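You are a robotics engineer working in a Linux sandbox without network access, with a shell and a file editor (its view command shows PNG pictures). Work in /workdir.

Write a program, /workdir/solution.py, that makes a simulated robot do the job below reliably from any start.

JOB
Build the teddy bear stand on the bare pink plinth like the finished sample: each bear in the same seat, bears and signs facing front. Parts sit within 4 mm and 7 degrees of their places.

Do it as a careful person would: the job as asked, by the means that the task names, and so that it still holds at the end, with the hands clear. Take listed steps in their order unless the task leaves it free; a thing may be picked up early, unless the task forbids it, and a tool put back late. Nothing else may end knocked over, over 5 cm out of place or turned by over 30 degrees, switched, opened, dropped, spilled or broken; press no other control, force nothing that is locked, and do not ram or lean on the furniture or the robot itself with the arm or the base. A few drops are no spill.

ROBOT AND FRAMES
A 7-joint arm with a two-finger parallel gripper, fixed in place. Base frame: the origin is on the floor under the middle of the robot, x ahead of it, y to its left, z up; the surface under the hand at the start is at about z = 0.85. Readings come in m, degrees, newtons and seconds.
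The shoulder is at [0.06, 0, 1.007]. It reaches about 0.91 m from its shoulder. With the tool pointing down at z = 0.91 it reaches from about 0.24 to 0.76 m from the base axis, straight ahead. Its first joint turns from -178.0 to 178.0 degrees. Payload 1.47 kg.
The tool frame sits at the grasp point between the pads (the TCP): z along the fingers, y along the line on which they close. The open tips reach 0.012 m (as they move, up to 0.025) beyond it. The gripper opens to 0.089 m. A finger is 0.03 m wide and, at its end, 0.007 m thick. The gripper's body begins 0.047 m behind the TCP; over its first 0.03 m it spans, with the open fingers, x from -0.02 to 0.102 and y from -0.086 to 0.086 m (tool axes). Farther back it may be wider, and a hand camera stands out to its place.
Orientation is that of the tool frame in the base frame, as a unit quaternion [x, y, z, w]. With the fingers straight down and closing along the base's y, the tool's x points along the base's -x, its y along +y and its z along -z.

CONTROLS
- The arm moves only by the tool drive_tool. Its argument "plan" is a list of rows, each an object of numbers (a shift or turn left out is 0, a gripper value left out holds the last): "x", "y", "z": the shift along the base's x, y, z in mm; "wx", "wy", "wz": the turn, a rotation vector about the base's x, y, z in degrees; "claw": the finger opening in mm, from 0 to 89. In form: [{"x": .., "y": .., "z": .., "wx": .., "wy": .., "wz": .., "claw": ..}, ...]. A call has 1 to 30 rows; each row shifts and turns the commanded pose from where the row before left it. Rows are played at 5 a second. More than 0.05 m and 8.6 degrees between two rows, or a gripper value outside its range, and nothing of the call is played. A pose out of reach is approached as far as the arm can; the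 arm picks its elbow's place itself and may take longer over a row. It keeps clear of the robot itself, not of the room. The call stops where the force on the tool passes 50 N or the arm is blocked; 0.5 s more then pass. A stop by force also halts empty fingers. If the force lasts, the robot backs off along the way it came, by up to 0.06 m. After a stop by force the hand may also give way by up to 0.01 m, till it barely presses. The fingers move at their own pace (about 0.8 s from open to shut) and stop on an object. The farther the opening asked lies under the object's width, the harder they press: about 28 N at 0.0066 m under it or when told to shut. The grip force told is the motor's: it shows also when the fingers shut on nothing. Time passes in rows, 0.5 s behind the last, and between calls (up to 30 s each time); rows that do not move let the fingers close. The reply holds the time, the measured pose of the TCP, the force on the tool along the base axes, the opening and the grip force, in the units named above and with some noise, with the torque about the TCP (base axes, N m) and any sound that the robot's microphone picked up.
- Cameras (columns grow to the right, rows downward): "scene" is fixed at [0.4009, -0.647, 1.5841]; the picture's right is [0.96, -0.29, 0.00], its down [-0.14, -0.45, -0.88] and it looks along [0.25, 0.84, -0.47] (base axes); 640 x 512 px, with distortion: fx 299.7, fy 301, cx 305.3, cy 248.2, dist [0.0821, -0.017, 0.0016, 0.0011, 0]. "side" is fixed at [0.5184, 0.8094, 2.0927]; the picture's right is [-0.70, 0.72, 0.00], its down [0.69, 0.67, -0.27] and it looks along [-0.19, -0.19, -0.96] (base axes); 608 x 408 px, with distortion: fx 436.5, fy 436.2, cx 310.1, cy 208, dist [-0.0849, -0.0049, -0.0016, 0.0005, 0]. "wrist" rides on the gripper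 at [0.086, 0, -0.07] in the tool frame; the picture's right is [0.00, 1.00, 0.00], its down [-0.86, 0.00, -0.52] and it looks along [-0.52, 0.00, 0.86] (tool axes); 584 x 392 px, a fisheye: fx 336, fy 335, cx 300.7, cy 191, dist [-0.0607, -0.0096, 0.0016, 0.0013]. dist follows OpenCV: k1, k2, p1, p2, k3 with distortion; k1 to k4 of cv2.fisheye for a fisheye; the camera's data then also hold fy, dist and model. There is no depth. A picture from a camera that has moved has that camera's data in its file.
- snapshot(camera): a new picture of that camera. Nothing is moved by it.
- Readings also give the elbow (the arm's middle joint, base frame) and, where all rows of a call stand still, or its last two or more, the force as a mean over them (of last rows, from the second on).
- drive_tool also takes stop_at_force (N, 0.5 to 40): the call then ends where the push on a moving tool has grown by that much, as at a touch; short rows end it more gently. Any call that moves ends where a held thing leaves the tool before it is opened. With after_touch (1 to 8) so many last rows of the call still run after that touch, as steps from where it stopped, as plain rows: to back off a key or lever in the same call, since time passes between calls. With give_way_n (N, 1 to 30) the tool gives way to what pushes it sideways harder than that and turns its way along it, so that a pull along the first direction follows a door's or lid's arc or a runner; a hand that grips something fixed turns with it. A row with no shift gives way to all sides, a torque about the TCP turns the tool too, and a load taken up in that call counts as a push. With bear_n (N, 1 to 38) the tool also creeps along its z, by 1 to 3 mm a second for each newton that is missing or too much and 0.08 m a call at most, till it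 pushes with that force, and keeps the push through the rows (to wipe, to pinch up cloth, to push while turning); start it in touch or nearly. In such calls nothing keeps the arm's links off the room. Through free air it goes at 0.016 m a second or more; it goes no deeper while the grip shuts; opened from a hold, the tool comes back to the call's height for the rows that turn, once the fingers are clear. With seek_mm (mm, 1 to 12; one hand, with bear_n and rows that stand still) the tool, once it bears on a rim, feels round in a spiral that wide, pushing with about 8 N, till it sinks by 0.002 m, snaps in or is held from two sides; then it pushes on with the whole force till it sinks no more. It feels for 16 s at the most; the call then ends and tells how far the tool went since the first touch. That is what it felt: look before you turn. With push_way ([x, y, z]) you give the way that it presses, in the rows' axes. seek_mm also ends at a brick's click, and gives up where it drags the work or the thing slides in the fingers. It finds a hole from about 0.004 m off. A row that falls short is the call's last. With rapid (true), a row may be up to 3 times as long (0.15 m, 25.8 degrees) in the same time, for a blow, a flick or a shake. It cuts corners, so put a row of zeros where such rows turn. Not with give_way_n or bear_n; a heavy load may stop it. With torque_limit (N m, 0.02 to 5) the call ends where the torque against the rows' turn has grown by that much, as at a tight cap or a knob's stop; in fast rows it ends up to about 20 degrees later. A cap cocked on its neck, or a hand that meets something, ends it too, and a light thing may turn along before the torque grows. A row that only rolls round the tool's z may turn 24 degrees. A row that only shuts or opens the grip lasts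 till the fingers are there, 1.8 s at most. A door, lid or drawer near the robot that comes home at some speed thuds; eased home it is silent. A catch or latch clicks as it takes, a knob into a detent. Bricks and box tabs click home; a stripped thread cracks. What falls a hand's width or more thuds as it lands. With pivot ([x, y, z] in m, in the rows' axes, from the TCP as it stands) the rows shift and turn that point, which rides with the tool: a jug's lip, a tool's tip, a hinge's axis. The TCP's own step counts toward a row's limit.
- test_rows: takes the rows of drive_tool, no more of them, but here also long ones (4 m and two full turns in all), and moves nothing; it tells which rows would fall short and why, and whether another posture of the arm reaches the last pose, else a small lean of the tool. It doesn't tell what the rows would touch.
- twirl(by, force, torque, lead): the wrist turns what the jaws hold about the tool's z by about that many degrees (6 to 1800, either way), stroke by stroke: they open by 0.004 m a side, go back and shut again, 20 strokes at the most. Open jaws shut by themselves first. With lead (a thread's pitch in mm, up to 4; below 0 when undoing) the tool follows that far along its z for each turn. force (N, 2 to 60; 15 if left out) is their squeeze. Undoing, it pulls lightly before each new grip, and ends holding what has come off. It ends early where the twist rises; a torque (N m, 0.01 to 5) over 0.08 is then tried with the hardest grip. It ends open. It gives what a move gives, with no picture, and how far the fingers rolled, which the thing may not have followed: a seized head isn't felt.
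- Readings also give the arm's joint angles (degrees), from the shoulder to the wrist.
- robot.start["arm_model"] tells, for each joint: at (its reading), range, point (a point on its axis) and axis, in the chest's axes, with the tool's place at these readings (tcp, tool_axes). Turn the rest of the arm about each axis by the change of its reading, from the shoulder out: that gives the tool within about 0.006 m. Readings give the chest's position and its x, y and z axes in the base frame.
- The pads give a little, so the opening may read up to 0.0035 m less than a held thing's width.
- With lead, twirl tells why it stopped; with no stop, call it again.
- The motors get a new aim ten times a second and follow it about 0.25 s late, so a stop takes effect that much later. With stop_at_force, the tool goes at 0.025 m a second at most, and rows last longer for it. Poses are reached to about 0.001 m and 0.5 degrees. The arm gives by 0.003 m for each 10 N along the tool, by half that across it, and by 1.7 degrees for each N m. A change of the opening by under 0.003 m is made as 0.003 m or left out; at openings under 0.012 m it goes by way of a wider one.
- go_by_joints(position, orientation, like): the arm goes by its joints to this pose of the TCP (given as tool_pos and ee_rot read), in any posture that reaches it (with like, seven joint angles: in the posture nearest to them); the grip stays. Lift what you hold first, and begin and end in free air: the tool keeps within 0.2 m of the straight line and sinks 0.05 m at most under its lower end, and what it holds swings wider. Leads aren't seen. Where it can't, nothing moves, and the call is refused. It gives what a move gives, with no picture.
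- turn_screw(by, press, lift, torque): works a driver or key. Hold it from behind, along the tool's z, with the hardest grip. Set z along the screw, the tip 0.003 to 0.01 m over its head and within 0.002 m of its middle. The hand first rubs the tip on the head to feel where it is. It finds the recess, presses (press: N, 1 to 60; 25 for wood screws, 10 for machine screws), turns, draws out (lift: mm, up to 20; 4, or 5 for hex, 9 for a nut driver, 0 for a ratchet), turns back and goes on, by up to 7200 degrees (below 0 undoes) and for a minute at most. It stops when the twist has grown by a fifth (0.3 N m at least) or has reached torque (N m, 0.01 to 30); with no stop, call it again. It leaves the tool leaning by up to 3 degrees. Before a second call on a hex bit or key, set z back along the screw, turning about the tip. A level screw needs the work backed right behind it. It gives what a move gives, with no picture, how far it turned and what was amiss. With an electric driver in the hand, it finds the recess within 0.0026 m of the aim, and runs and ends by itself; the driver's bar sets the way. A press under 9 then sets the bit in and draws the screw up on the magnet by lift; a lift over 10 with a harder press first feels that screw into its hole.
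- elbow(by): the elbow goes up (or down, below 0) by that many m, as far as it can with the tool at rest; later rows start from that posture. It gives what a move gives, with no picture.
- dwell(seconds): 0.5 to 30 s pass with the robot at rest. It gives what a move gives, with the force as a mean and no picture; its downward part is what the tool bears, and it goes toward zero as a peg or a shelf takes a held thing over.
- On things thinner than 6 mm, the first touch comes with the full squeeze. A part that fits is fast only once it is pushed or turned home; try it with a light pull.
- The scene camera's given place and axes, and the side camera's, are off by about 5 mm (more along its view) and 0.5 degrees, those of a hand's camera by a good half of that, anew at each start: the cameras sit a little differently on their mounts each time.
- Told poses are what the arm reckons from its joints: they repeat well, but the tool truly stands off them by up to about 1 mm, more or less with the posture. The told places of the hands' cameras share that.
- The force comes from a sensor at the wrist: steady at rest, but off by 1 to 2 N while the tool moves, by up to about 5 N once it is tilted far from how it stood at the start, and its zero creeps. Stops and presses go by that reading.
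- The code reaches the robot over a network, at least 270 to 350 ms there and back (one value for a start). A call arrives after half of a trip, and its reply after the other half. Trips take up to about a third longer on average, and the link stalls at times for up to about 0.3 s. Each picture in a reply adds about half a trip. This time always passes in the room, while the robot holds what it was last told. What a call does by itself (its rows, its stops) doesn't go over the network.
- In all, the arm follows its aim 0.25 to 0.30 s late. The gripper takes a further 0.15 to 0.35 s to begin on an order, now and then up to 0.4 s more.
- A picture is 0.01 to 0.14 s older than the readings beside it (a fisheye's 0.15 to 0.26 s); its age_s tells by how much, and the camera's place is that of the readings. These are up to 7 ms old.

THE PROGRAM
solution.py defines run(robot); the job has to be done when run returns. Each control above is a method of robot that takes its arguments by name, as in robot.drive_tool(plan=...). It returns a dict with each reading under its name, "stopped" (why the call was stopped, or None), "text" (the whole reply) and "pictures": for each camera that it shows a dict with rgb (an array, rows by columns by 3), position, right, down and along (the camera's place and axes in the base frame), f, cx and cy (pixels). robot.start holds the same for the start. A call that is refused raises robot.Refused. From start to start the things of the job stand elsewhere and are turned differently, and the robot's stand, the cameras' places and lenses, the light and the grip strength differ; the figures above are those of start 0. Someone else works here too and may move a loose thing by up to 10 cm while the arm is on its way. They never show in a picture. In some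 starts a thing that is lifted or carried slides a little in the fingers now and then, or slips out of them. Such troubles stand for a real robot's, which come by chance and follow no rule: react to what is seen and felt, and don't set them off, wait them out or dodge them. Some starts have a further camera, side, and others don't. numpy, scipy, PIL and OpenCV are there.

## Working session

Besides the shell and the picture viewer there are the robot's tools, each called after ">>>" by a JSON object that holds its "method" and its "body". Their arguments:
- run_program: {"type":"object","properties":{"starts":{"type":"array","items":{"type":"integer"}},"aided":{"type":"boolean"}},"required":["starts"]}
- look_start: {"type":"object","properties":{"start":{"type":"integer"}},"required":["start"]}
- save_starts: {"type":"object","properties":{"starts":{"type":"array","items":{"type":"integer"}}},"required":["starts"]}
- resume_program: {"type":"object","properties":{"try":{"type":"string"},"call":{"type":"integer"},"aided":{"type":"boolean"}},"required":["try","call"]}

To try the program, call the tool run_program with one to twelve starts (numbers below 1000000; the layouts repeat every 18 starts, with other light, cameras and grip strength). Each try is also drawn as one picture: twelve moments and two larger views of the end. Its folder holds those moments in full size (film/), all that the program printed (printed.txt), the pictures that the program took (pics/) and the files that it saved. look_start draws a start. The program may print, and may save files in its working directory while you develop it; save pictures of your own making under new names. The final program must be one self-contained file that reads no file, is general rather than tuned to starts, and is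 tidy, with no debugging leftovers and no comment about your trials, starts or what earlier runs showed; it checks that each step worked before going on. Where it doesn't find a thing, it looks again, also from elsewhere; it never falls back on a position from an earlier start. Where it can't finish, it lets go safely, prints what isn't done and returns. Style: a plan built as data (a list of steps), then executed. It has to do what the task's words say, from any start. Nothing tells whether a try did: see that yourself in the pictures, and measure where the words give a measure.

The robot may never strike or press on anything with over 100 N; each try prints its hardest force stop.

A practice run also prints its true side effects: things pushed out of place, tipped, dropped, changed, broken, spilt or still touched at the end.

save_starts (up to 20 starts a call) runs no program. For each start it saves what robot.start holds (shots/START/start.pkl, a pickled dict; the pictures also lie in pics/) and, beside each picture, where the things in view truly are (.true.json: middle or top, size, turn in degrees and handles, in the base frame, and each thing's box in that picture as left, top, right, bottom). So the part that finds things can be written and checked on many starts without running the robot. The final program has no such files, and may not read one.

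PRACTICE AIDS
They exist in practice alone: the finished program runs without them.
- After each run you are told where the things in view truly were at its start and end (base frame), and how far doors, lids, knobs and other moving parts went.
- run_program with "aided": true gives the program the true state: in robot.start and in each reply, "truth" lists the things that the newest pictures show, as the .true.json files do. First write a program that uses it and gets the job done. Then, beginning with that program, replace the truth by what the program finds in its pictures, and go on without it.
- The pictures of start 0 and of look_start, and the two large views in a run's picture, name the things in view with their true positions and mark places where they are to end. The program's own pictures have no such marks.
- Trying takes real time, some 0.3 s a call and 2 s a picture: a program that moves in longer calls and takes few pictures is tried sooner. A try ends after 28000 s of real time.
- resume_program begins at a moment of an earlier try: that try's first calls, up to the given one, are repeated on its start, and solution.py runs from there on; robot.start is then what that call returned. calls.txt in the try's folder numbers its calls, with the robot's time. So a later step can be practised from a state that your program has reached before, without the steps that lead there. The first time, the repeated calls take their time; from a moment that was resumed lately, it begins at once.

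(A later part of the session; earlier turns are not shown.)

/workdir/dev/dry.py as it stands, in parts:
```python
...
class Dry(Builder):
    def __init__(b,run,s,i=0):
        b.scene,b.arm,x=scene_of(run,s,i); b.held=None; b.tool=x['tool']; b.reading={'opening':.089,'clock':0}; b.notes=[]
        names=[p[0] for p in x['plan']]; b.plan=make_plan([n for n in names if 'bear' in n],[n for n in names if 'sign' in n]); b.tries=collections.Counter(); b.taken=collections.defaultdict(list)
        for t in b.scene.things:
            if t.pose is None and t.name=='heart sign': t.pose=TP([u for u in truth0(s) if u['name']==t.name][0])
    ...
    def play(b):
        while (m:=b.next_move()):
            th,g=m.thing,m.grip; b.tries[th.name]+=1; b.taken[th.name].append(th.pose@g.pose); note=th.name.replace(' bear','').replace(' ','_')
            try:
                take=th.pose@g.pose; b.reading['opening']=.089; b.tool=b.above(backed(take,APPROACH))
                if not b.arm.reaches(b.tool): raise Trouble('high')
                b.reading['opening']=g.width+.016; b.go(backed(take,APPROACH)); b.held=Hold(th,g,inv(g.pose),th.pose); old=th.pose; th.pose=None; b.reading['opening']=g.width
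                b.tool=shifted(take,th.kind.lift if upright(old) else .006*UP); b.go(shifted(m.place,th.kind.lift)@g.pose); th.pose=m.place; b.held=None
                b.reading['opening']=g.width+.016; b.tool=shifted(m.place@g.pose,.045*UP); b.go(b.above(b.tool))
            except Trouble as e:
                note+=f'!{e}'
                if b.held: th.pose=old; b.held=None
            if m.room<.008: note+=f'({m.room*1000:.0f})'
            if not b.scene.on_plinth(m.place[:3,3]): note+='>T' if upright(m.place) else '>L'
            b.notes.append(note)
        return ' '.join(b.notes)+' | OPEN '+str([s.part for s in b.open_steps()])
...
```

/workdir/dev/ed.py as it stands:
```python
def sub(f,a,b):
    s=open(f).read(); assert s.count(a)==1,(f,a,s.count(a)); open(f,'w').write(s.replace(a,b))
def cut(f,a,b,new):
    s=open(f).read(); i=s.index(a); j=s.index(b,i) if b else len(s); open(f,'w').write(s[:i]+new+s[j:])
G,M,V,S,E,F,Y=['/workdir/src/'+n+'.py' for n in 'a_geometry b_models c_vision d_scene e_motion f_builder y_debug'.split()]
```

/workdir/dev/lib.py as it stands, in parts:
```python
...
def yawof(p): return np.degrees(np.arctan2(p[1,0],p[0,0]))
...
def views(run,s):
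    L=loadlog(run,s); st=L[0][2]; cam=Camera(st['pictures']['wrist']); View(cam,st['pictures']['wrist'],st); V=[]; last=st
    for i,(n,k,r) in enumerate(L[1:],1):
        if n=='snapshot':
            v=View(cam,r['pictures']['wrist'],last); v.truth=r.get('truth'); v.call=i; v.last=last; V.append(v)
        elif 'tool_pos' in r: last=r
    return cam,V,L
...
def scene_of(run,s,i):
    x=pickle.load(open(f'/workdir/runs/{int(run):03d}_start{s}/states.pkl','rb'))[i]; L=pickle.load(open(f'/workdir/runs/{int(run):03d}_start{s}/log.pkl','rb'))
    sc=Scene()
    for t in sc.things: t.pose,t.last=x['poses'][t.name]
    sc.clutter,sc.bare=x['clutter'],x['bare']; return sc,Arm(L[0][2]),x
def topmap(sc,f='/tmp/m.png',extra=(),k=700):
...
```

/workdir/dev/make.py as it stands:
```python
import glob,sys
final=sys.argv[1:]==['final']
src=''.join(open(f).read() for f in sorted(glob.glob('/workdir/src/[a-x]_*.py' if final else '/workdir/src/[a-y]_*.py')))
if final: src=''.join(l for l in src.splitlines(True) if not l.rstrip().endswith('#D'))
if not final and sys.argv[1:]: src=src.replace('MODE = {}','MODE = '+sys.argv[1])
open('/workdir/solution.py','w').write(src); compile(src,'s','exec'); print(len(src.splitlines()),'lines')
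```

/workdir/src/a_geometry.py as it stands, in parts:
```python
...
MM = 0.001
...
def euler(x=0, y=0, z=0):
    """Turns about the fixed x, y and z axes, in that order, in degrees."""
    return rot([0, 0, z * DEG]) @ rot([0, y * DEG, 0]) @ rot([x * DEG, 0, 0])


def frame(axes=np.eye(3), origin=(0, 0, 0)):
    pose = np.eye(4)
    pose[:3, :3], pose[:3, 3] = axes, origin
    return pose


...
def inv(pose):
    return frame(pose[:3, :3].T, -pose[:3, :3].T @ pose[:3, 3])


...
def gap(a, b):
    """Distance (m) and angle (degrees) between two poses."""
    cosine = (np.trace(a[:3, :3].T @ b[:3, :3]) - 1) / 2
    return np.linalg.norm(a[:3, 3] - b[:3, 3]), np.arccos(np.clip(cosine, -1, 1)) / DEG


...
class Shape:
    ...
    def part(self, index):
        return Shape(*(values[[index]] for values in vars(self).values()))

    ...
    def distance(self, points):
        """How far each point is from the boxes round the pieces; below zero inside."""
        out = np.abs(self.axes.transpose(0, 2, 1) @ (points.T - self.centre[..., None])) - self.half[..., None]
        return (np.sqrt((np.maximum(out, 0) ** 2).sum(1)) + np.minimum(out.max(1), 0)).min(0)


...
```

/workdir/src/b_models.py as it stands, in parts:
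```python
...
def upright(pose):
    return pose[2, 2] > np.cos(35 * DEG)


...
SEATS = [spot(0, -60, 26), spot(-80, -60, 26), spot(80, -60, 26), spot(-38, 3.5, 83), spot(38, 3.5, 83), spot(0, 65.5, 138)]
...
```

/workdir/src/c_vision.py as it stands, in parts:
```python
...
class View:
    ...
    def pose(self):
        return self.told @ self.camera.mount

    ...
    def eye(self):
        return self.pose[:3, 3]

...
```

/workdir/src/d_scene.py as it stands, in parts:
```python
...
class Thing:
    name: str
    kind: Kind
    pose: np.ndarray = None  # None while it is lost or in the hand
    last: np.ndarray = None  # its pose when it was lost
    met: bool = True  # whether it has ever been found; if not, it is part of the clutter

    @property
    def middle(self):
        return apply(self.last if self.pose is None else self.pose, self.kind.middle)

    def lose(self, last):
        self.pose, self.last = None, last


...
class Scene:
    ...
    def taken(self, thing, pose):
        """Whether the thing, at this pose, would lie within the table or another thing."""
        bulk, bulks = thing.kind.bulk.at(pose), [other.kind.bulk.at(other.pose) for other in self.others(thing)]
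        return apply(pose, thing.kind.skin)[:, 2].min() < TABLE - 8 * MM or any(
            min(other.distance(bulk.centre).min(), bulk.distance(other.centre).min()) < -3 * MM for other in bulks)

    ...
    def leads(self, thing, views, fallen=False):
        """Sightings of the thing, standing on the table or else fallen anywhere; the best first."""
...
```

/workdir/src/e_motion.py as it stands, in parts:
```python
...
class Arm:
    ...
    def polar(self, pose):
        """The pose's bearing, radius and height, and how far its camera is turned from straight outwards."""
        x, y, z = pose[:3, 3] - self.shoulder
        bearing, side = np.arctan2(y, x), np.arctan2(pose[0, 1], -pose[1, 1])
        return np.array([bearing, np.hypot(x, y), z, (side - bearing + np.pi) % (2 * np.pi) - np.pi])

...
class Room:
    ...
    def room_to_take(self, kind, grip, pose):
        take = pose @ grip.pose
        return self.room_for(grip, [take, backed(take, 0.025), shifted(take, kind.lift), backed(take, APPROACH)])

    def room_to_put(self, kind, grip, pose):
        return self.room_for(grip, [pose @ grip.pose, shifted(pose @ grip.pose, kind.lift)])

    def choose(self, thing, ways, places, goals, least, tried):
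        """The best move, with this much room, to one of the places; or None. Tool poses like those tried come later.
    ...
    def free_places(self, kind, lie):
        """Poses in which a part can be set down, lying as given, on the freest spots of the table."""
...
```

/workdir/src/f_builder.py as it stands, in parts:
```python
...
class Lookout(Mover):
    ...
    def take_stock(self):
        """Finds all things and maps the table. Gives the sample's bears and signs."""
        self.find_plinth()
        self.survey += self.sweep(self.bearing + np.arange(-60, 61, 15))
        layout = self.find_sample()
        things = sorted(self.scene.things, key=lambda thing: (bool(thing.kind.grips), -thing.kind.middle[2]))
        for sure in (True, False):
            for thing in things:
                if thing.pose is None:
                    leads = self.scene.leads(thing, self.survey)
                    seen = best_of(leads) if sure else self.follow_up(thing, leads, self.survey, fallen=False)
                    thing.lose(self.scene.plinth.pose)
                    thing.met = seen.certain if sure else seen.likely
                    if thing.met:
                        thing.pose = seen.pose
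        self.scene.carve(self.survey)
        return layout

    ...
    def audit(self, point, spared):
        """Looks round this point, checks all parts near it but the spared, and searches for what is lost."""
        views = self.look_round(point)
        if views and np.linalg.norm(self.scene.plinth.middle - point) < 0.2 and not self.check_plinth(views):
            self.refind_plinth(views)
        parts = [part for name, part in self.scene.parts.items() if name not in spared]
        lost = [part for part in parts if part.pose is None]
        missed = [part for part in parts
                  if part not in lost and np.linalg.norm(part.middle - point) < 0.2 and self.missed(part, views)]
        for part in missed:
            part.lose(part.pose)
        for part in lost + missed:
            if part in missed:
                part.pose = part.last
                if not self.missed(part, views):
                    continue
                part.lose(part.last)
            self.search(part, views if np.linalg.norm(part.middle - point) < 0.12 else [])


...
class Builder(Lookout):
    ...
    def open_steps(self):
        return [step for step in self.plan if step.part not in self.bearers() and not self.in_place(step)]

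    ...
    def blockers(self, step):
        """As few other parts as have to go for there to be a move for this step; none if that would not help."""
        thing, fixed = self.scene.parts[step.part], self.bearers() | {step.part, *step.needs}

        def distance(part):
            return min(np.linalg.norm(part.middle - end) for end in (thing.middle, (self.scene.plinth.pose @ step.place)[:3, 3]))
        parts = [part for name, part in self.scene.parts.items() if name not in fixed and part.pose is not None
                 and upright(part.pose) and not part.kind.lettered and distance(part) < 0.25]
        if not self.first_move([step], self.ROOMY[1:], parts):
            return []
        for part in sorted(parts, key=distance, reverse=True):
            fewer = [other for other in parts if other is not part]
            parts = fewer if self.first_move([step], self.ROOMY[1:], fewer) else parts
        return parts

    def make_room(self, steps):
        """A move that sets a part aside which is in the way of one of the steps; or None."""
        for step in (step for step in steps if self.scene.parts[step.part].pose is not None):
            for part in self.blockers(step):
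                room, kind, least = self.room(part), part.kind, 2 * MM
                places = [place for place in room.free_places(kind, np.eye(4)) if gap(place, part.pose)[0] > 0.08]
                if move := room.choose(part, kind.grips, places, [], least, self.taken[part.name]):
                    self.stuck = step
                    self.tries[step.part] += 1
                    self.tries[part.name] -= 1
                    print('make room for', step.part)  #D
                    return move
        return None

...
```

```bash
cd /workdir && sed -i 's/Hold(th,g,inv(g.pose),th.pose)/Hold(th,g,th.pose,inv(g.pose),inv(g.pose))/; s/b.notes=\[\]/b.notes=[]; b.stuck=None/' dev/dry.py && cat dev/fall.py dev/fall.sh && export OMP_NUM_THREADS=1 OPENBLAS_NUM_THREADS=1 && cat > /tmp/a.py <<'E'
exec(open('/workdir/dev/dry.py').read())
for run,s,i in ((30,20,-1),(30,20,4),(30,33,-1)):
    b=Dry(run,s,i); t=time.time()
    if s==33: b.scene.parts['white bear'].pose=frame(euler(z=-31),(.403,.174,.85)); 
    if b.scene.parts['square step'].pose is None: print('no sq')
    with contextlib.redirect_stdout(io.StringIO()): r=b.play()
    print(s,r,round(time.time()-t),'s',flush=True)
E
python /tmp/a.py
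```

```text
# fall.py what n0 n1 : random fallen poses, kinematic recovery
exec(open('/workdir/dev/dry.py').read().split("if __name__")[0])
SRC={**{s:27 for s in (0,3,5,7,8,12)},**{s:28 for s in (4,6,9,10,13,14)},**{s:26 for s in (1,2,11,15,16)}}
def case(what,n):
    rng=np.random.default_rng(n); s=list(SRC)[n%17]; b=Dry(SRC[s],s); sc=b.scene
    for t in sc.things:
        if t.pose is None: t.pose=TP([u for u in truth0(s) if u['name']==t.name][0])
    k=rng.choice([i for i,p in enumerate(b.plan) if what in p.part]); step=b.plan[k]; th=sc.parts[step.part]
    for p in b.plan[:k]: sc.parts[p.part].pose=sc.plinth.pose@p.place
    a,z=th.pose[:3,3],(sc.plinth.pose@step.place)[:3,3]; th.pose=None; obs=sc.obstacles(); bare=cKDTree(sc.bare[:,:2])
    rests=[r for r in th.kind.rests if (r[2,2]>.9 if "step" in what else abs(r[2,2])<(.1 if "sign" in what else .6))]
    while True:
        p=a+(z-a)*rng.random()**2+np.r_[rng.normal(0,.03,2),0]; p[2]=sc.floor(p)
        pose=frame(euler(z=rng.uniform(0,360)),p)@rests[rng.integers(len(rests))]; sk=apply(pose,th.kind.skin)
        if p[2]>TABLE+.03 or (p[2]<TABLE+.01 and bare.query(p[:2])[0]>.03): continue
        if cKDTree(obs[obs[:,2]>p[2]+.002]).query(sk)[0].min()>.004: break
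    th.pose=pose; b.name=th.name; b.s=s
    return b,th
def one(a):
    b,th=case(*a); t=time.time(); p=th.pose.copy(); done=len(b.plan)-len(b.open_steps()); nm=b.next_move
    b.next_move=lambda: None if th.name not in [s.part for s in b.open_steps()] else nm()
    with contextlib.redirect_stdout(io.StringIO()): r=b.play().split('|')[0]
    ok=th.name not in [s.part for s in b.open_steps()]
    return ok,f"{a[1]} L{b.s} {'ok  ' if ok else 'FAIL'} {th.name} r{b.arm.polar(p)[1]:.2f} z{b.scene.floor(p[:3,3]*0)*0+apply(p,th.kind.skin)[:,2].min()-TABLE:.3f} up{p[2,:3].round(1)} {r} {time.time()-t:.0f}s",time.time()-t
if sys.argv[0].endswith('fall.py'):
    import multiprocessing as mp
    R=[]; ns=range(int(sys.argv[2]),int(sys.argv[3])) if ',' not in sys.argv[2] else [int(x) for x in sys.argv[2].split(',') if x]
    for r in mp.Pool(2).imap(one,[(sys.argv[1],n) for n in ns]): print(r[1],flush=True); R.append(r)
    print('ok',sum(r[0] for r in R),'of',len(R),'mean',np.mean([r[2] for r in R]).round(1),'s')
export OMP_NUM_THREADS=1 OPENBLAS_NUM_THREADS=1
timeout 570 python /workdir/dev/fall.py "$@" | awk '/FAIL|^ok|!/{print substr($0,1,170)} /ok  /{n=gsub(/>/,">"); c[n]++} END{for(k in c)print "extra moves",k,":",c[k]}'
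20 yellow>T yellow(2) | OPEN ['white bear'] 121 s
20 red purple tall_post right_post(7) long_step(4) yellow>L yellow(7)>T yellow pink white square_step brown | OPEN [] 38 s
33 white square_step brown | OPEN ['purple bear'] 117 s
```

```bash
cd /workdir && export OMP_NUM_THREADS=1 OPENBLAS_NUM_THREADS=1 && cat > /tmp/a.py <<'E'
exec(open('/workdir/dev/dry.py').read())
b=Dry(30,20,-1); print([s.part for s in b.open_steps()]); 
for n in ('white bear','yellow bear'):
    w=b.scene.parts[n]; print(n,None if w.pose is None else ((inv(b.scene.plinth.pose)@w.pose)[:3,3],yawof(inv(b.scene.plinth.pose)@w.pose),w.pose[2,2]))
b=Dry(30,33,-1); sc=b.scene; sc.parts['white bear'].pose=frame(euler(z=-31),(.403,.174,.85))
th=sc.parts['purple bear']; st=[s for s in b.plan if s.part==th.name][0]; place=sc.plinth.pose@st.place
print(b.arm.polar(place))
for but in ([],[p for p in sc.parts.values() if 'bear' in p.name],[p for p in sc.parts.values() if 'bear' in p.name or 'sign' in p.name],list(sc.parts.values())):
    room=b.room(th,*but); print(len(but),sorted([round(room.room_to_put(th.kind,g,place)*1000,1) for g in th.kind.grips])[-5:], sorted([round(room.room_to_take(th.kind,g,th.pose)*1000,1) for g in th.kind.grips])[-5:])
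topmap(sc)
E
python /tmp/a.py
```

```text
['yellow bear', 'white bear']
white bear None
yellow bear (array([ 0.298, -0.024,  0.   ]), np.float64(-148.7387445496296), np.float64(0.9999999819588845))
[0.694 0.32  0.877 1.502]
0 [np.float64(0.1), np.float64(0.1), np.float64(0.1), np.float64(0.2), np.float64(0.7)] [12.0, 12.0, 12.0, 12.0, 12.0]
6 [np.float64(0.1), np.float64(0.1), np.float64(0.1), np.float64(0.7), np.float64(0.7)] [12.0, 12.0, 12.0, 12.0, 12.0]
8 [np.float64(9.0), np.float64(11.1), 12.0, 12.0, 12.0] [12.0, 12.0, 12.0, 12.0, 12.0]
13 [12.0, 12.0, 12.0, 12.0, 12.0] [12.0, 12.0, 12.0, 12.0, 12.0]
```

View /tmp/m.png

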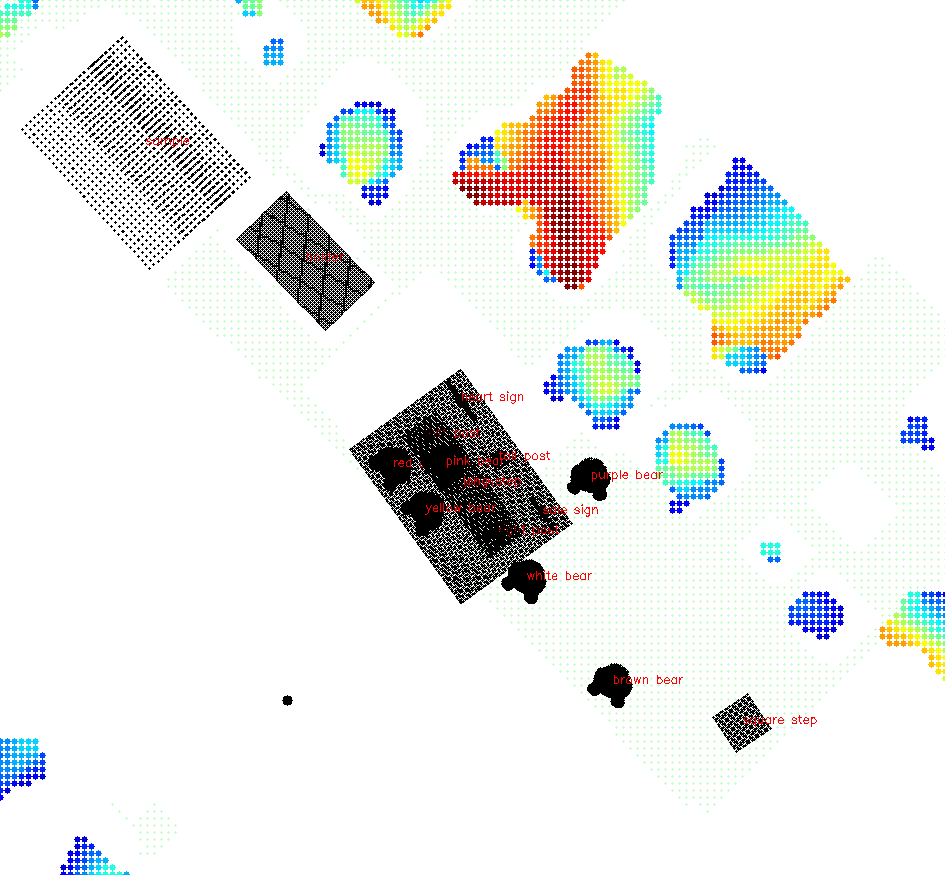

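```bash
cd /workdir && cat > /tmp/e.py <<'E'
exec(open('/workdir/dev/ed.py').read())
sub(F,'''        parts = [part for name, part in self.scene.parts.items() if name not in fixed and part.pose is not None
                 and upright(part.pose) and not part.kind.lettered and distance(part) < 0.25]
''','''        parts = [part for name, part in self.scene.parts.items()
                 if name not in fixed and part.pose is not None and upright(part.pose) and distance(part) < 0.25]
''')
sub(F,'''                room, kind, least = self.room(part), part.kind, 2 * MM
                places = [place for place in room.free_places(kind, np.eye(4)) if gap(place, part.pose)[0] > 0.08]
                if move := room.choose(part, kind.grips, places, [], least, self.taken[part.name]):
''','''                room, kind = self.room(part), part.kind
                places = [part.first] if kind.lettered else room.free_places(kind, np.eye(4))
                places = [place for place in places if place is not None and gap(place, part.pose)[0] > 0.08]
                if move := room.choose(part, kind.grips, places, [], 2 * MM, self.taken[part.name]):
''')
sub(S,"    met: bool = True  #","    first: np.ndarray = None  # its pose at the start\n    met: bool = True  #")
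sub(F,"                        thing.pose = seen.pose\n        self.scene.carve","                        thing.pose = thing.first = seen.pose\n        self.scene.carve")
E
python /tmp/e.py; export OMP_NUM_THREADS=1 OPENBLAS_NUM_THREADS=1 && cat > /tmp/a.py <<'E'
exec(open('/workdir/dev/dry.py').read())
run,s,i=30,int(sys.argv[1]),-1
b=Dry(run,s,i); t=time.time(); b0=Dry(run,s,0)
for n,p in b.scene.parts.items(): p.first=b0.scene.parts[n].pose
if s==33: b.scene.parts['white bear'].pose=frame(euler(z=-31),(.403,.174,.85)); 
if s==20: b.scene.parts['white bear'].pose=b.scene.plinth.pose@SEATS[4]
with contextlib.redirect_stdout(io.StringIO()): r=b.play()
print(s,r,round(time.time()-t),'s',flush=True)
E
python /tmp/a.py 20 & python /tmp/a.py 33; wait
```

```text
33 white square_step brown sale_sign>T purple>T purple(6) sale_sign | OPEN [] 169 s
20 pink>T white>T yellow(3) pink white | OPEN [] 233 s
```

```bash
cd /workdir && cat dev/drops.py; export OMP_NUM_THREADS=1 OPENBLAS_NUM_THREADS=1; cat > /tmp/a.py <<'E'
exec(open('/workdir/dev/lib.py').read())
cam,V,L=views(30,33)
sc,arm,x=scene_of(30,33,4); cam.mount=x['mount']
th=sc.parts['heart sign']; t=time.time()
r=sc.leads(th,V[46:49],True); print([(s.pose[:3,3],round(s.colour,2),round(s.outline,2),round(yawof(s.pose))) for s in r],time.time()-t)
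E
python /tmp/a.py | tail -32
```

```text
# collects drop cases: (run,start,name,scene before, look-round views, true entry)
exec(open('/workdir/dev/lib.py').read())
import re,io
def tname(name): return 'pocket bear' if 'bear' in name else 'short post' if name in('left post','right post') else name
def cases(run,s):
    cam,V,L=views(run,s); S=pickle.load(open(f'/workdir/runs/{run:03d}_start{s}/states.pkl','rb')); n=0
    for l in open(f'/workdir/runs/{run:03d}_start{s}/debug.txt'):
        m=re.match(r'\s*\[pic (\d+)',l)
        if m: n=int(m[1])
        m=re.match(r'(INJECT drop (\w+ \w+)|(\w+ \w+): stopped in row \d+: the held)',l)
        if not m: continue
        name=m[2] or m[3]; i=max(k for k,x in enumerate(S) if x['call']<=V[n].call); sc,arm,x=scene_of(run,s,i); cam.mount=x['mount']
        high=[k for k in range(n+1,min(n+9,len(V))) if V[k].tool[2,3]>1.115 and V[k].last['opening']>.08][:3]
        before=[t for v in V[:n+1] for t in v.truth or []]
        new=[t for k in range(high[0],min(high[0]+12,len(V))) for t in V[k].truth or [] if t['name']==tname(name) and not any(o['name']==t['name'] and np.linalg.norm(np.subtract(o['centre'],t['centre']))<.004 for o in before)]
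        drop=[r for k,(nm,kw,r) in enumerate(L) if k>V[n].call and nm=='drive_tool' and (r['stopped'] or ('claw' in kw['plan'][0] and kw['plan'][0]['claw']>0))][0]
        th=sc.parts[name]; th.lose(frame(th.pose[:3,:3] if th.pose is not None else np.eye(3),np.array(drop['tool_pos'])-th.kind.middle))
        if (run,s,name)==(28,10,'sale sign'): high=[39,40,41]
        yield dict(tag=f'{run}/{s}/{n}',name=name,scene=sc,arm=arm,thing=th,views=[V[k] for k in high],V=V,ix=high,true=new[0] if new else None)
def off(thing,pose,t):
    c=apply(pose,np.array([0,0,thing.kind.bulk.corners()[...,2].max()/2])); return round(np.linalg.norm(c-t['centre'])*1000,1) if t else -1
RUNS=[(27,7),(28,4),(28,6),(28,9),(28,10),(28,13),(28,14)]
if sys.argv[0].endswith('drops.py'):
  for run,s in RUNS[int(sys.argv[1])::2]:
    for c in cases(run,s):
        t=time.time()
        with contextlib.redirect_stdout(io.StringIO()): ls=c['scene'].leads(c['thing'],c['views'],fallen=True)
        for j,x in enumerate(ls[:3]):
            if x.merit>.6 and off(c['thing'],x.pose,c['true'])>6: cv2.imwrite(f"/tmp/f_{c['tag'].replace('/','_')}_{j}.png",np.hstack([cv2.putText(crop(v,c['thing'].kind.shape.at(x.pose),60,2),c['tag']+' %.2f %.2f'%(x.colour,x.outline),(3,15),0,.5,(0,255,255),1) for v in c['views']]))
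        print(c['tag'],c['name'],c['ix'],'true tilt',c['true'] and c['true']['tilt'],[(round(float(x.colour),2),round(float(x.outline),2),float(off(c['thing'],x.pose,c['true'])),round(np.degrees(np.arccos(x.pose[2,2]*.99999)))) for x in ls[:3]],round(time.time()-t),'s',flush=True)
    heart sign [0.267 0.538 1.016] 0 0 0
    heart sign [0.267 0.538 0.998] 0.21 0.54 0
    heart sign [0.267 0.538 0.885] 0.13 0.09 85
    heart sign [0.226 0.482 0.885] 0 0 0
    heart sign [0.314 0.59  0.858] 0 0 0
    heart sign [0.326 0.458 0.885] 0.13 0.08 79
    heart sign [0.278 0.642 0.858] 0 0 0
    heart sign [0.106 0.598 1.014] 0 0 0
    heart sign [0.15  0.678 0.99 ] 0.12 0.1 0
    heart sign [0.118 0.646 0.996] 0.14 0.19 0
    heart sign [0.09  0.598 0.996] 0 0 0
    heart sign [0.338 0.354 0.885] 0 0 0
    heart sign [0.018 0.614 0.858] 0.26 0.23 79
    heart sign [0.034 0.666 0.883] 0 0 0
    heart sign [-0.026  0.642  0.99 ] 0.06 0.22 0
    heart sign [0.542 0.318 0.99 ] 0.25 0.27 0
    heart sign [0.618 0.578 0.99 ] 0 0 0
    heart sign [0.622 0.534 0.99 ] 0 0 0
    heart sign [0.522 0.238 0.99 ] 0.1 0.17 0
    heart sign [-0.174  0.726  0.99 ] 0 0 0
    heart sign [0.606 0.114 0.858] 0 0 0
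[(array([0.268, 0.538, 0.858]), np.float64(0.21), np.float32(0.54), -48), (array([0.55 , 0.308, 0.85 ]), np.float64(0.25), np.float32(0.27), -17), (array([0.097, 0.484, 0.861]), np.float64(0.26), np.float32(0.23), 14)] 11.357185125350952
```

```bash
cd /workdir; export OMP_NUM_THREADS=1 OPENBLAS_NUM_THREADS=1; (python dev/drops.py 0 > /tmp/d0 2>&1 &  python dev/drops.py 1 > /tmp/d1 2>&1; wait); cat /tmp/d0 /tmp/d1 | cut -c1-170; python dev/make.py
```

```text
27/7/97 tall post [98, 99, 100] true tilt 67 [(0.37, 0.82, 1.6, 68)] 2 s
28/6/32 right post [35, 36, 37] true tilt 0 [(0.4, 0.4, 1.4, 1), (0.39, 0.4, 0.9, 2), (0.39, 0.4, 0.9, 0)] 12 s
28/6/53 heart sign [56, 57, 58] true tilt 90 [(0.45, 0.65, 2.3, 91), (0.4, 0.4, 27.2, 75), (0.39, 0.36, 13.2, 71)] 7 s
28/6/131 pink bear [132, 133, 134] true tilt 100 [(0.51, 0.41, 1.8, 102), (0.24, 0.29, 283.0, 106)] 13 s
28/6/197 brown bear [200, 201, 202] true tilt 0 [(0.56, 0.69, 1.4, 0)] 4 s
28/10/33 sale sign [39, 40, 41] true tilt 90 [(0.31, 0.53, 60.2, 76)] 3 s
28/10/79 right post [82, 83, 84] true tilt 0 [(0.7, 0.4, 19.2, 106), (0.68, 0.4, 32.2, 12), (0.66, 0.4, 37.3, 104)] 5 s
28/14/29 right post [33, 34, 35] true tilt 90 [(0.34, 0.63, 1.5, 90)] 1 s
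28/14/63 red bear [66, 67, 68] true tilt 80 [(0.43, 0.5, 3.3, 80)] 12 s
28/14/175 square step [179, 180, 181] true tilt 0 [(0.6, 0.99, 0.9, 1)] 2 s
28/4/79 pink bear [82, 83, 84] true tilt 97 [(0.52, 0.51, 2.2, 100)] 10 s
28/4/123 pink bear [124, 125, 126] true tilt 98 [(0.48, 0.52, 1.4, 98)] 13 s
28/4/183 pink bear [184, 185, 186] true tilt 97 [(0.59, 0.49, 2.4, 101)] 11 s
28/4/242 heart sign [245, 246, 247] true tilt 0 [(0.35, 0.53, 0.2, 0), (0.18, 0.46, 18.4, 0)] 15 s
28/4/289 tall post [292, 293, 294] true tilt 0 [(0.52, 0.77, 1.5, 0)] 2 s
28/9/66 pink bear [69, 70, 71] true tilt 97 [(0.54, 0.54, 1.8, 97)] 7 s
28/9/135 tall post [138, 139, 140] true tilt 90 [(0.52, 0.82, 0.7, 90)] 1 s
28/9/170 square step [174, 175, 176] true tilt 0 [(0.4, 0.8, 2.1, 0)] 1 s
28/13/34 right post [37, 38, 39] true tilt 0 [(0.34, 0.4, 10.3, 0), (0.27, 0.4, 23.5, 0), (0.26, 0.4, 19.0, 0)] 6 s
28/13/113 sale sign [114, 115, 116] true tilt 0 [(0.15, 0.49, 0.4, 0), (0.15, 0.48, 0.4, 0), (0.08, 0.31, 22.3, 0)] 4 s
28/13/264 brown bear [267, 268, 269] true tilt 98 [(0.51, 0.43, 3.4, 104)] 13 s
1956 lines
```

>>> {"method": "run_program", "body": {"starts": [34,33,29,4,6,7,12,0], "aided": true}}

```text
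start 34: the program ran to its end; ended at 636 s after 369 calls; force stops 0; side effects: none; picture: runs/031_start34/film.png
truly, at the start (base frame, m): bear stand plinth middle [0.457, 0.386, 0.863], turned -47.0 degrees; short post middle [0.237, 0.744, 0.887], turned -180.0 degrees; short post middle [0.273, 0.361, 0.887], turned 164.0 degrees; tall post middle [0.284, 0.58, 0.92], turned -58.0 degrees; long step middle [0.165, 0.55, 0.856], turned -47.0 degrees; square step middle [0.737, 0.092, 0.856], turned -166.0 degrees; heart sign middle [0.36, 0.572, 0.936], turned -58.0 degrees; sale sign middle [0.309, 0.653, 0.943], turned -58.0 degrees; pocket bear middle [0.672, 0.017, 0.887], turned -23.0 degrees; pocket bear middle [0.693, 0.218, 0.887], turned -62.0 degrees; pocket bear middle [0.523, 0.155, 0.887], turned -29.0 degrees; pocket bear middle [0.814, 0.173, 0.887], turned -76.0 degrees; pocket bear middle [0.61, 0.092, 0.887], turned -41.0 degrees; pocket bear middle [0.589, 0.24, 0.887], turned -107.0 degrees; post holder middle [0.307, 0.595, 0.862], turned -58.0 degrees
truly, at the end (base frame, m): bear stand plinth middle [0.457, 0.386, 0.863], turned -47.0 degrees; short post middle [0.518, 0.326, 0.895], turned 133.0 degrees; short post middle [0.402, 0.45, 0.895], turned 133.0 degrees; tall post middle [0.505, 0.431, 0.922], turned -47.0 degrees; long step middle [0.46, 0.389, 0.927], turned -47.0 degrees; square step middle [0.506, 0.431, 0.982], turned -137.0 degrees; heart sign middle [0.442, 0.508, 0.938], turned -47.0 degrees; sale sign middle [0.578, 0.361, 0.945], turned -47.0 degrees; pocket bear middle [0.504, 0.431, 1.025], turned -46.0 degrees; pocket bear middle [0.433, 0.416, 0.97], turned -47.0 degrees; pocket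 bear middle [0.485, 0.36, 0.97], turned -47.0 degrees; pocket bear middle [0.358, 0.403, 0.913], turned -48.0 degrees; pocket bear middle [0.412, 0.344, 0.913], turned -47.0 degrees; pocket bear middle [0.467, 0.285, 0.913], turned -47.0 degrees; little teddy bear middle [0.68, 0.424, 0.907]; post holder middle [0.307, 0.595, 0.862], turned -58.0 degrees
The stand is built.
cpu 78 pics 118 None

start 33: the program ran to its end; ended at 750 s after 430 calls; force stops 0; side effects: none; picture: runs/031_start33/film.png
truly, at the start (base frame, m): bear stand plinth middle [0.278, 0.417, 0.863], turned -49.0 degrees; short post middle [0.095, 0.724, 0.887], turned -177.0 degrees; short post middle [-0.064, 0.537, 0.887], turned 151.0 degrees; tall post middle [0.066, 0.609, 0.92], turned -46.0 degrees; long step middle [0.013, 0.55, 0.856], turned -44.0 degrees; square step middle [0.709, -0.033, 0.856], turned -57.0 degrees; heart sign middle [0.142, 0.616, 0.936], turned -46.0 degrees; sale sign middle [0.076, 0.685, 0.943], turned -46.0 degrees; pocket bear middle [0.524, 0.025, 0.887], turned -27.0 degrees; pocket bear middle [0.533, 0.233, 0.887], turned -152.0 degrees; pocket bear middle [0.384, 0.22, 0.887], turned -31.0 degrees; pocket bear middle [0.579, 0.151, 0.887], turned 160.0 degrees; pocket bear middle [0.452, 0.16, 0.887], turned -80.0 degrees; pocket bear middle [0.482, 0.327, 0.887], turned -50.0 degrees; little teddy bear middle [0.503, 0.46, 0.907]; post holder middle [0.086, 0.628, 0.862], turned -46.0 degrees
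truly, at the end (base frame, m): bear stand plinth middle [0.278, 0.417, 0.863], turned -49.0 degrees; short post middle [0.336, 0.355, 0.895], turned 41.0 degrees; short post middle [0.225, 0.484, 0.895], turned 131.0 degrees; tall post middle [0.328, 0.46, 0.922], turned -49.0 degrees; long step middle [0.281, 0.42, 0.927], turned -49.0 degrees; square step middle [0.328, 0.46, 0.982], turned -49.0 degrees; heart sign middle [0.267, 0.54, 0.938], turned -49.0 degrees; sale sign middle [0.398, 0.389, 0.945], turned -49.0 degrees; pocket bear middle [0.327, 0.459, 1.025], turned -49.0 degrees; pocket bear middle [0.255, 0.447, 0.97], turned -48.0 degrees; pocket bear middle [0.305, 0.39, 0.97], turned -48.0 degrees; pocket bear middle [0.18, 0.438, 0.913], turned -51.0 degrees; pocket bear middle [0.232, 0.378, 0.913], turned -49.0 degrees; pocket bear middle [0.283, 0.316, 0.913], turned -50.0 degrees; post holder middle [0.086, 0.628, 0.862], turned -46.0 degrees; little teddy bear middle [0.503, 0.46, 0.907]
The stand is built.
cpu 89 pics 136 None

start 29: the program ran to its end; ended at 615 s after 361 calls; force stops 0; side effects: none; picture: runs/031_start29/film.png
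truly, at the start (base frame, m): bear stand plinth middle [0.401, 0.382, 0.863], turned -53.0 degrees; short post middle [0.426, 0.678, 0.887], turned 36.0 degrees; short post middle [0.54, 0.543, 0.887], turned 132.0 degrees; tall post middle [0.233, 0.583, 0.92], turned -52.0 degrees; long step middle [0.131, 0.575, 0.856], turned -46.0 degrees; square step middle [0.777, 0.039, 0.856], turned 146.0 degrees; heart sign middle [0.309, 0.583, 0.936], turned -52.0 degrees; sale sign middle [0.25, 0.658, 0.943], turned -52.0 degrees; pocket bear middle [0.666, 0.026, 0.887], turned -46.0 degrees; pocket bear middle [0.678, 0.236, 0.887], turned -19.0 degrees; pocket bear middle [0.504, 0.193, 0.887], turned 40.0 degrees; pocket bear middle [0.745, 0.149, 0.887], turned -49.0 degrees; pocket bear middle [0.593, 0.143, 0.887], turned -50.0 degrees; pocket bear middle [0.588, 0.266, 0.887], turned -39.0 degrees; post holder middle [0.255, 0.601, 0.862], turned -52.0 degrees; little teddy bear middle [0.311, 0.79, 0.904]
truly, at the end (base frame, m): bear stand plinth middle [0.401, 0.382, 0.863], turned -53.0 degrees; short post middle [0.456, 0.316, 0.895], turned -53.0 degrees; short post middle [0.353, 0.452, 0.895], turned 127.0 degrees; tall post middle [0.453, 0.421, 0.922], turned -53.0 degrees; long step middle [0.404, 0.384, 0.927], turned -53.0 degrees; square step middle [0.453, 0.422, 0.982], turned -142.0 degrees; heart sign middle [0.398, 0.504, 0.938], turned -53.0 degrees; sale sign middle [0.519, 0.345, 0.945], turned -53.0 degrees; pocket bear middle [0.453, 0.421, 1.025], turned -52.0 degrees; pocket bear middle [0.38, 0.414, 0.97], turned -52.0 degrees; pocket bear middle [0.427, 0.352, 0.97], turned -51.0 degrees; pocket bear middle [0.304, 0.408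, 0.913], turned -52.0 degrees; pocket bear middle [0.353, 0.344, 0.913], turned -53.0 degrees; pocket bear middle [0.401, 0.281, 0.913], turned -53.0 degrees; post holder middle [0.255, 0.601, 0.862], turned -52.0 degrees; little teddy bear middle [0.645, 0.46, 0.907]
The stand is built.
cpu 65 pics 116 None

start 4: the program ran to its end; ended at 929 s after 505 calls; force stops 0; side effects: none; picture: runs/031_start4/film.png
truly, at the start (base frame, m): bear stand plinth middle [0.313, 0.385, 0.863], turned -41.0 degrees; short post middle [0.23, 0.636, 0.887], turned 51.0 degrees; short post middle [0.125, 0.382, 0.887], turned 55.0 degrees; tall post middle [0.113, 0.566, 0.92], turned -50.0 degrees; long step middle [0.032, 0.531, 0.856], turned -50.0 degrees; square step middle [0.742, -0.042, 0.856], turned -153.0 degrees; heart sign middle [0.19, 0.568, 0.936], turned -50.0 degrees; sale sign middle [0.128, 0.641, 0.943], turned -50.0 degrees; pocket bear middle [0.573, 0.019, 0.887], turned -31.0 degrees; pocket bear middle [0.568, 0.2, 0.887], turned -14.0 degrees; pocket bear middle [0.407, 0.166, 0.887], turned -27.0 degrees; pocket bear middle [0.677, 0.179, 0.887], turned -39.0 degrees; pocket bear middle [0.539, 0.102, 0.887], turned 42.0 degrees; pocket bear middle [0.508, 0.319, 0.887], turned -45.0 degrees; little teddy bear middle [0.539, 0.424, 0.907]; little teddy bear middle [0.671, 0.308, 0.907]
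truly, at the end (base frame, m): bear stand plinth middle [0.313, 0.385, 0.863], turned -41.0 degrees; short post middle [0.38, 0.332, 0.895], turned 49.0 degrees; short post middle [0.252, 0.444, 0.895], turned 49.0 degrees; tall post middle [0.356, 0.434, 0.922], turned -41.0 degrees; long step middle [0.315, 0.388, 0.927], turned -41.0 degrees; square step middle [0.356, 0.434, 0.982], turned -131.0 degrees; heart sign middle [0.285, 0.505, 0.938], turned -41.0 degrees; sale sign middle [0.435, 0.373, 0.945], turned -41.0 degrees; pocket bear middle [0.355, 0.433, 1.025], turned -41.0 degrees; pocket bear middle [0.286, 0.412, 0.97], turned -41.0 degrees; pocket bear middle [0.343, 0.363, 0.97], turned -40.0 degrees; pocket bear middle [0.213, 0.391, 0.913], turned -40.0 degrees; pocket bear middle [0.273, 0.339, 0.913], turned -41.0 degrees; pocket bear middle [0.333, 0.286, 0.913], turned -42.0 degrees; post holder middle [0.134, 0.584, 0.862], turned -50.0 degrees; little teddy bear middle [0.539, 0.424, 0.907]
The stand is built.
cpu 121 pics 160 None

start 6: the program ran to its end; ended at 678 s after 373 calls; force stops 0; side effects: none; picture: runs/031_start6/film.png
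truly, at the start (base frame, m): bear stand plinth middle [0.426, 0.361, 0.863], turned -52.0 degrees; short post middle [0.147, 0.474, 0.887], turned 40.0 degrees; short post middle [0.434, 0.582, 0.887], turned -35.0 degrees; tall post middle [0.25, 0.557, 0.92], turned -42.0 degrees; long step middle [0.189, 0.515, 0.856], turned -44.0 degrees; square step middle [0.728, -0.034, 0.856], turned -154.0 degrees; heart sign middle [0.326, 0.57, 0.936], turned -42.0 degrees; sale sign middle [0.255, 0.634, 0.943], turned -42.0 degrees; pocket bear middle [0.697, 0.064, 0.887], turned 144.0 degrees; pocket bear middle [0.67, 0.172, 0.887], turned -13.0 degrees; pocket bear middle [0.534, 0.154, 0.887], turned -28.0 degrees; pocket bear middle [0.78, 0.135, 0.887], turned -81.0 degrees; pocket bear middle [0.608, 0.103, 0.887], turned -68.0 degrees; pocket bear middle [0.583, 0.234, 0.887], turned -48.0 degrees
truly, at the end (base frame, m): bear stand plinth middle [0.426, 0.361, 0.863], turned -52.0 degrees; short post middle [0.377, 0.43, 0.895], turned 38.0 degrees; short post middle [0.481, 0.295, 0.895], turned -52.0 degrees; tall post middle [0.478, 0.401, 0.922], turned -52.0 degrees; long step middle [0.429, 0.363, 0.927], turned -52.0 degrees; square step middle [0.478, 0.401, 0.982], turned -142.0 degrees; heart sign middle [0.421, 0.484, 0.938], turned -52.0 degrees; sale sign middle [0.544, 0.325, 0.945], turned -52.0 degrees; pocket bear middle [0.477, 0.401, 1.025], turned -53.0 degrees; pocket bear middle [0.405, 0.392, 0.97], turned -52.0 degrees; pocket bear middle [0.451, 0.333, 0.97], turned -52.0 degrees; pocket bear middle [0.33, 0.387, 0.913], turned -52.0 degrees; pocket bear middle [0.379, 0.324, 0.913], turned -52.0 degrees; pocket bear middle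 [0.428, 0.26, 0.913], turned -52.0 degrees; post holder middle [0.269, 0.578, 0.862], turned -42.0 degrees; little teddy bear middle [0.68, 0.424, 0.907]
The stand is built.
cpu 71 pics 119 None

start 7: the program ran to its end; ended at 948 s after 520 calls; force stops 0; side effects: none; picture: runs/031_start7/film.png
truly, at the start (base frame, m): bear stand plinth middle [0.384, 0.334, 0.863], turned -137.0 degrees; short post middle [0.24, 0.374, 0.887], turned 49.0 degrees; short post middle [0.341, 0.522, 0.887], turned 106.0 degrees; tall post middle [0.203, 0.586, 0.92], turned -49.0 degrees; long step middle [0.137, 0.488, 0.856], turned -50.0 degrees; square step middle [0.811, 0.171, 0.856], turned 28.0 degrees; heart sign middle [0.28, 0.589, 0.936], turned -49.0 degrees; sale sign middle [0.217, 0.661, 0.943], turned -49.0 degrees; pocket bear middle [0.675, -0.027, 0.887], turned -36.0 degrees; pocket bear middle [0.673, 0.172, 0.887], turned -88.0 degrees; pocket bear middle [0.483, 0.173, 0.887], turned -85.0 degrees; pocket bear middle [0.75, 0.045, 0.887], turned -62.0 degrees; pocket bear middle [0.625, 0.082, 0.887], turned -44.0 degrees; pocket bear middle [0.566, 0.228, 0.887], turned -78.0 degrees; little teddy bear middle [0.645, 0.389, 0.907]
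truly, at the end (base frame, m): bear stand plinth middle [0.384, 0.334, 0.863], turned -137.0 degrees; short post middle [0.324, 0.274, 0.895], turned 43.0 degrees; short post middle [0.449, 0.39, 0.895], turned 43.0 degrees; tall post middle [0.428, 0.286, 0.922], turned -137.0 degrees; long step middle [0.386, 0.332, 0.927], turned -137.0 degrees; square step middle [0.429, 0.287, 0.982], turned -47.0 degrees; heart sign middle [0.506, 0.35, 0.938], turned -137.0 degrees; sale sign middle [0.359, 0.214, 0.945], turned -137.0 degrees; pocket bear middle [0.428, 0.286, 1.025], turned -137.0 degrees; pocket bear middle [0.414, 0.358, 0.97], turned -137.0 degrees; pocket bear middle [0.358, 0.306, 0.97], turned -137.0 degrees; pocket bear middle [0.401, 0.433, 0.913], turned -137.0 degrees; pocket bear middle [0.343, 0.379, 0.913], turned -137.0 degrees; pocket bear middle [0.284, 0.325, 0.913], turned -137.0 degrees; post holder middle [0.224, 0.604, 0.862], turned -49.0 degrees; little teddy bear middle [0.645, 0.389, 0.907]
The stand is built.
cpu 123 pics 161 None

start 12: the program ran to its end; ended at 768 s after 446 calls; force stops 0; side effects: none; picture: runs/031_start12/film.png
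truly, at the start (base frame, m): bear stand plinth middle [0.31, 0.428, 0.863], turned -42.0 degrees; short post middle [0.182, 0.553, 0.887], turned -74.0 degrees; short post middle [0.176, 0.725, 0.887], turned -83.0 degrees; tall post middle [0.112, 0.643, 0.92], turned -45.0 degrees; long step middle [0.045, 0.576, 0.856], turned -46.0 degrees; square step middle [0.704, 0.08, 0.856], turned 2.0 degrees; heart sign middle [0.189, 0.651, 0.936], turned -45.0 degrees; sale sign middle [0.121, 0.719, 0.943], turned -45.0 degrees; pocket bear middle [0.543, 0.099, 0.887], turned -37.0 degrees; pocket bear middle [0.565, 0.272, 0.887], turned -33.0 degrees; pocket bear middle [0.4, 0.236, 0.887], turned -24.0 degrees; pocket bear middle [0.664, 0.227, 0.887], turned -71.0 degrees; pocket bear middle [0.476, 0.191, 0.887], turned -51.0 degrees; pocket bear middle [0.457, 0.301, 0.887], turned -54.0 degrees; little teddy bear middle [0.671, 0.378, 0.907]; tester cap middle [0.785, 0.247, 0.951], turned -45.0 degrees
truly, at the end (base frame, m): bear stand plinth middle [0.31, 0.428, 0.863], turned -42.0 degrees; short post middle [0.25, 0.488, 0.895], turned -131.0 degrees; short post middle [0.376, 0.374, 0.895], turned -132.0 degrees; tall post middle [0.354, 0.477, 0.922], turned -42.0 degrees; long step middle [0.313, 0.431, 0.927], turned -42.0 degrees; square step middle [0.354, 0.477, 0.982], turned 48.0 degrees; heart sign middle [0.283, 0.549, 0.938], turned -42.0 degrees; sale sign middle [0.433, 0.415, 0.945], turned -42.0 degrees; pocket bear middle [0.354, 0.476, 1.025], turned -41.0 degrees; pocket bear middle [0.282, 0.454, 0.97], turned -42.0 degrees; pocket bear middle [0.34, 0.405, 0.97], turned -42.0 degrees; pocket bear middle [0.21, 0.436, 0.913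], turned -42.0 degrees; pocket bear middle [0.27, 0.383, 0.913], turned -41.0 degrees; pocket bear middle [0.331, 0.33, 0.913], turned -40.0 degrees; post holder middle [0.132, 0.662, 0.862], turned -45.0 degrees; little teddy bear middle [0.539, 0.495, 0.907]
The stand is built.
cpu 90 pics 141 None

start 0: the program ran to its end; ended at 648 s after 377 calls; force stops 0; side effects: none; picture: runs/031_start0/film.png
truly, at the start (base frame, m): bear stand plinth middle [0.286, 0.435, 0.863], turned -49.0 degrees; short post middle [0.338, 0.719, 0.887], turned 58.0 degrees; short post middle [0.355, 0.565, 0.887], turned 158.0 degrees; tall post middle [0.092, 0.643, 0.92], turned -45.0 degrees; long step middle [0.028, 0.578, 0.856], turned -49.0 degrees; square step middle [0.674, 0.068, 0.856], turned 59.0 degrees; heart sign middle [0.169, 0.651, 0.936], turned -45.0 degrees; sale sign middle [0.101, 0.719, 0.943], turned -45.0 degrees; pocket bear middle [0.538, 0.075, 0.887], turned -31.0 degrees; pocket bear middle [0.572, 0.277, 0.887], turned -25.0 degrees; pocket bear middle [0.367, 0.237, 0.887], turned -29.0 degrees; pocket bear middle [0.627, 0.182, 0.887], turned -53.0 degrees; pocket bear middle [0.454, 0.196, 0.887], turned -79.0 degrees; pocket bear middle [0.507, 0.349, 0.887], turned -26.0 degrees; little teddy bear middle [0.539, 0.495, 0.907]; little teddy bear middle [0.671, 0.378, 0.907]
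truly, at the end (base frame, m): bear stand plinth middle [0.286, 0.435, 0.863], turned -49.0 degrees; short post middle [0.233, 0.502, 0.895], turned 41.0 degrees; short post middle [0.345, 0.373, 0.895], turned 131.0 degrees; tall post middle [0.336, 0.479, 0.922], turned -49.0 degrees; long step middle [0.289, 0.438, 0.927], turned -49.0 degrees; square step middle [0.336, 0.479, 0.982], turned 131.0 degrees; heart sign middle [0.275, 0.557, 0.938], turned -49.0 degrees; sale sign middle [0.406, 0.407, 0.945], turned -49.0 degrees; pocket bear middle [0.334, 0.478, 1.025], turned -49.0 degrees; pocket bear middle [0.263, 0.466, 0.97], turned -49.0 degrees; pocket bear middle [0.313, 0.409, 0.97], turned -48.0 degrees; pocket bear middle [0.187, 0.456, 0.913], turned -49.0 degrees; pocket bear middle [0.24, 0.396, 0.913], turned -49.0 degrees; pocket bear middle [0.292, 0.334, 0.913], turned -49.0 degrees; post holder middle [0.112, 0.662, 0.862], turned -45.0 degrees; little teddy bear middle [0.539, 0.495, 0.907]
The stand is built.
cpu 68 pics 123 None
```

```bash
cd /workdir; python dev/score.py 31 14 | cut -c1-150
```

```text
031_start0 | worst 1.7mm 1deg | seated 13 plinth min 0.68 clock 647.8
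031_start4 | worst 1.7mm 1deg | seated 16 plinth min 0.62 clock 928.4
      white bear: the arm fell short
      [call 273 ['heard: thud']]
      found white bear 0.47 0.53 TRUE off [-1.1  0.6 -0.6] yaw 0.2 tilt 97
      held2 0.15 0.46 | 0.18 0.62 SLID [1.6 0.3 1.5] [ 2.2  0.1 -1.4] TRUE off [ -1.1   0.5 -19. ] yaw 0.3 tilt 3
031_start6 | worst 1.2mm 1deg | seated 13 plinth min 0.58 clock 677.0
      held2 0.55 0.76 | 0.58 0.89 SLID [-7.4  0.   5.5] [-0.2  2.3  0.2] TRUE off [ -4.2  -3.8 -28.6] yaw -0.4 tilt 
031_start7 | worst 1.8mm 0deg | seated 16 plinth min 0.65 clock 947.0
      red bear: the red bear has moved
      found red bear 0.43 0.66 TRUE off [ 0.3  1.3 -1.2] yaw 0.1 tilt 0
      [call 190 stopped: stopped in row 8: the held thing left the too]
      [call 190 ['heard: thud']]
      red bear: stopped in row 8: the held thing left the tool; the commanded pose is now the measured one
      found red bear 0.38 0.63 TRUE off [ 0.7  1.3 -1.5] yaw 0.1 tilt 0
      [call 236 stopped: stopped in row 4: the held thing left the too]
      purple bear: stopped in row 4: the held thing left the tool; the commanded pose is now the measured one
      found purple bear 0.48 0.52 TRUE off [-0.5  0.2 -0.5] yaw 0.2 tilt 97
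      held2 0.47 0.61 | 0.49 0.79 SLID [ 0.2  0.6 -1.4] [-3.7  0.4 -2.1] TRUE off [  0.9   0.1 -20.5] yaw 0.4 tilt 4
031_start12 | worst 2.9mm 2deg pocket bear(-38, 3.5) 2.9mm 0deg | seated 15 plinth min 0.6 clock 767.5
      [call 237 stopped: stopped in row 4: the held thing left the too]
      purple bear: stopped in row 4: the held thing left the tool; the commanded pose is now the measured one
      found purple bear 0.59 0.65 TRUE off [-0.5 -0.5 -2.7] yaw -0.0 tilt 0
      held2 0.46 0.59 | 0.45 0.71 SLID [-2.2  0.   2. ] [ 0.5  0.7 -0.9] TRUE off [  0.1  -0.9 -22. ] yaw 0.2 tilt 0
      held2 0.58 0.45 | 0.59 0.72 SLID [-3.1  0.1  0.9] [ 3.5  2.6 -3.2] TRUE off [ -1.1  -0.7 -22.3] yaw -0.2 tilt 
031_start29 | worst 2.0mm 2deg | seated 14 plinth min 0.68 clock 614.0
031_start33 | worst 2.5mm 2deg pocket bear(80, -60) 2.5mm 1deg | seated 13 plinth min 0.7 clock 749.2
      left post: the left post is not where it was
      held2 0.61 0.56 | 0.60 0.73 SLID [ 0.3 -0.2 -1.4] [-1.1  0.9  2.9] TRUE off [ -0.3   0.6 -20.5] yaw 1.8 tilt 1
      held2 0.43 0.60 | 0.51 0.79 SLID [-0.2  0.3 -1.7] [ 2.4  0.8 -3.4] TRUE off [  1.5   0.7 -18.9] yaw -0.6 tilt 
      [call 363 stopped: stopped in row 5: the held thing left the too]
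      square step: stopped in row 5: the held thing left the tool; the commanded pose is now the measured one
      found square step 0.54 0.99 TRUE off [ 0.6 -0.1 -1.2] yaw 0.3 tilt 0
031_start34 | worst 1.7mm 1deg | seated 13 plinth min 0.64 clock 635.4
```

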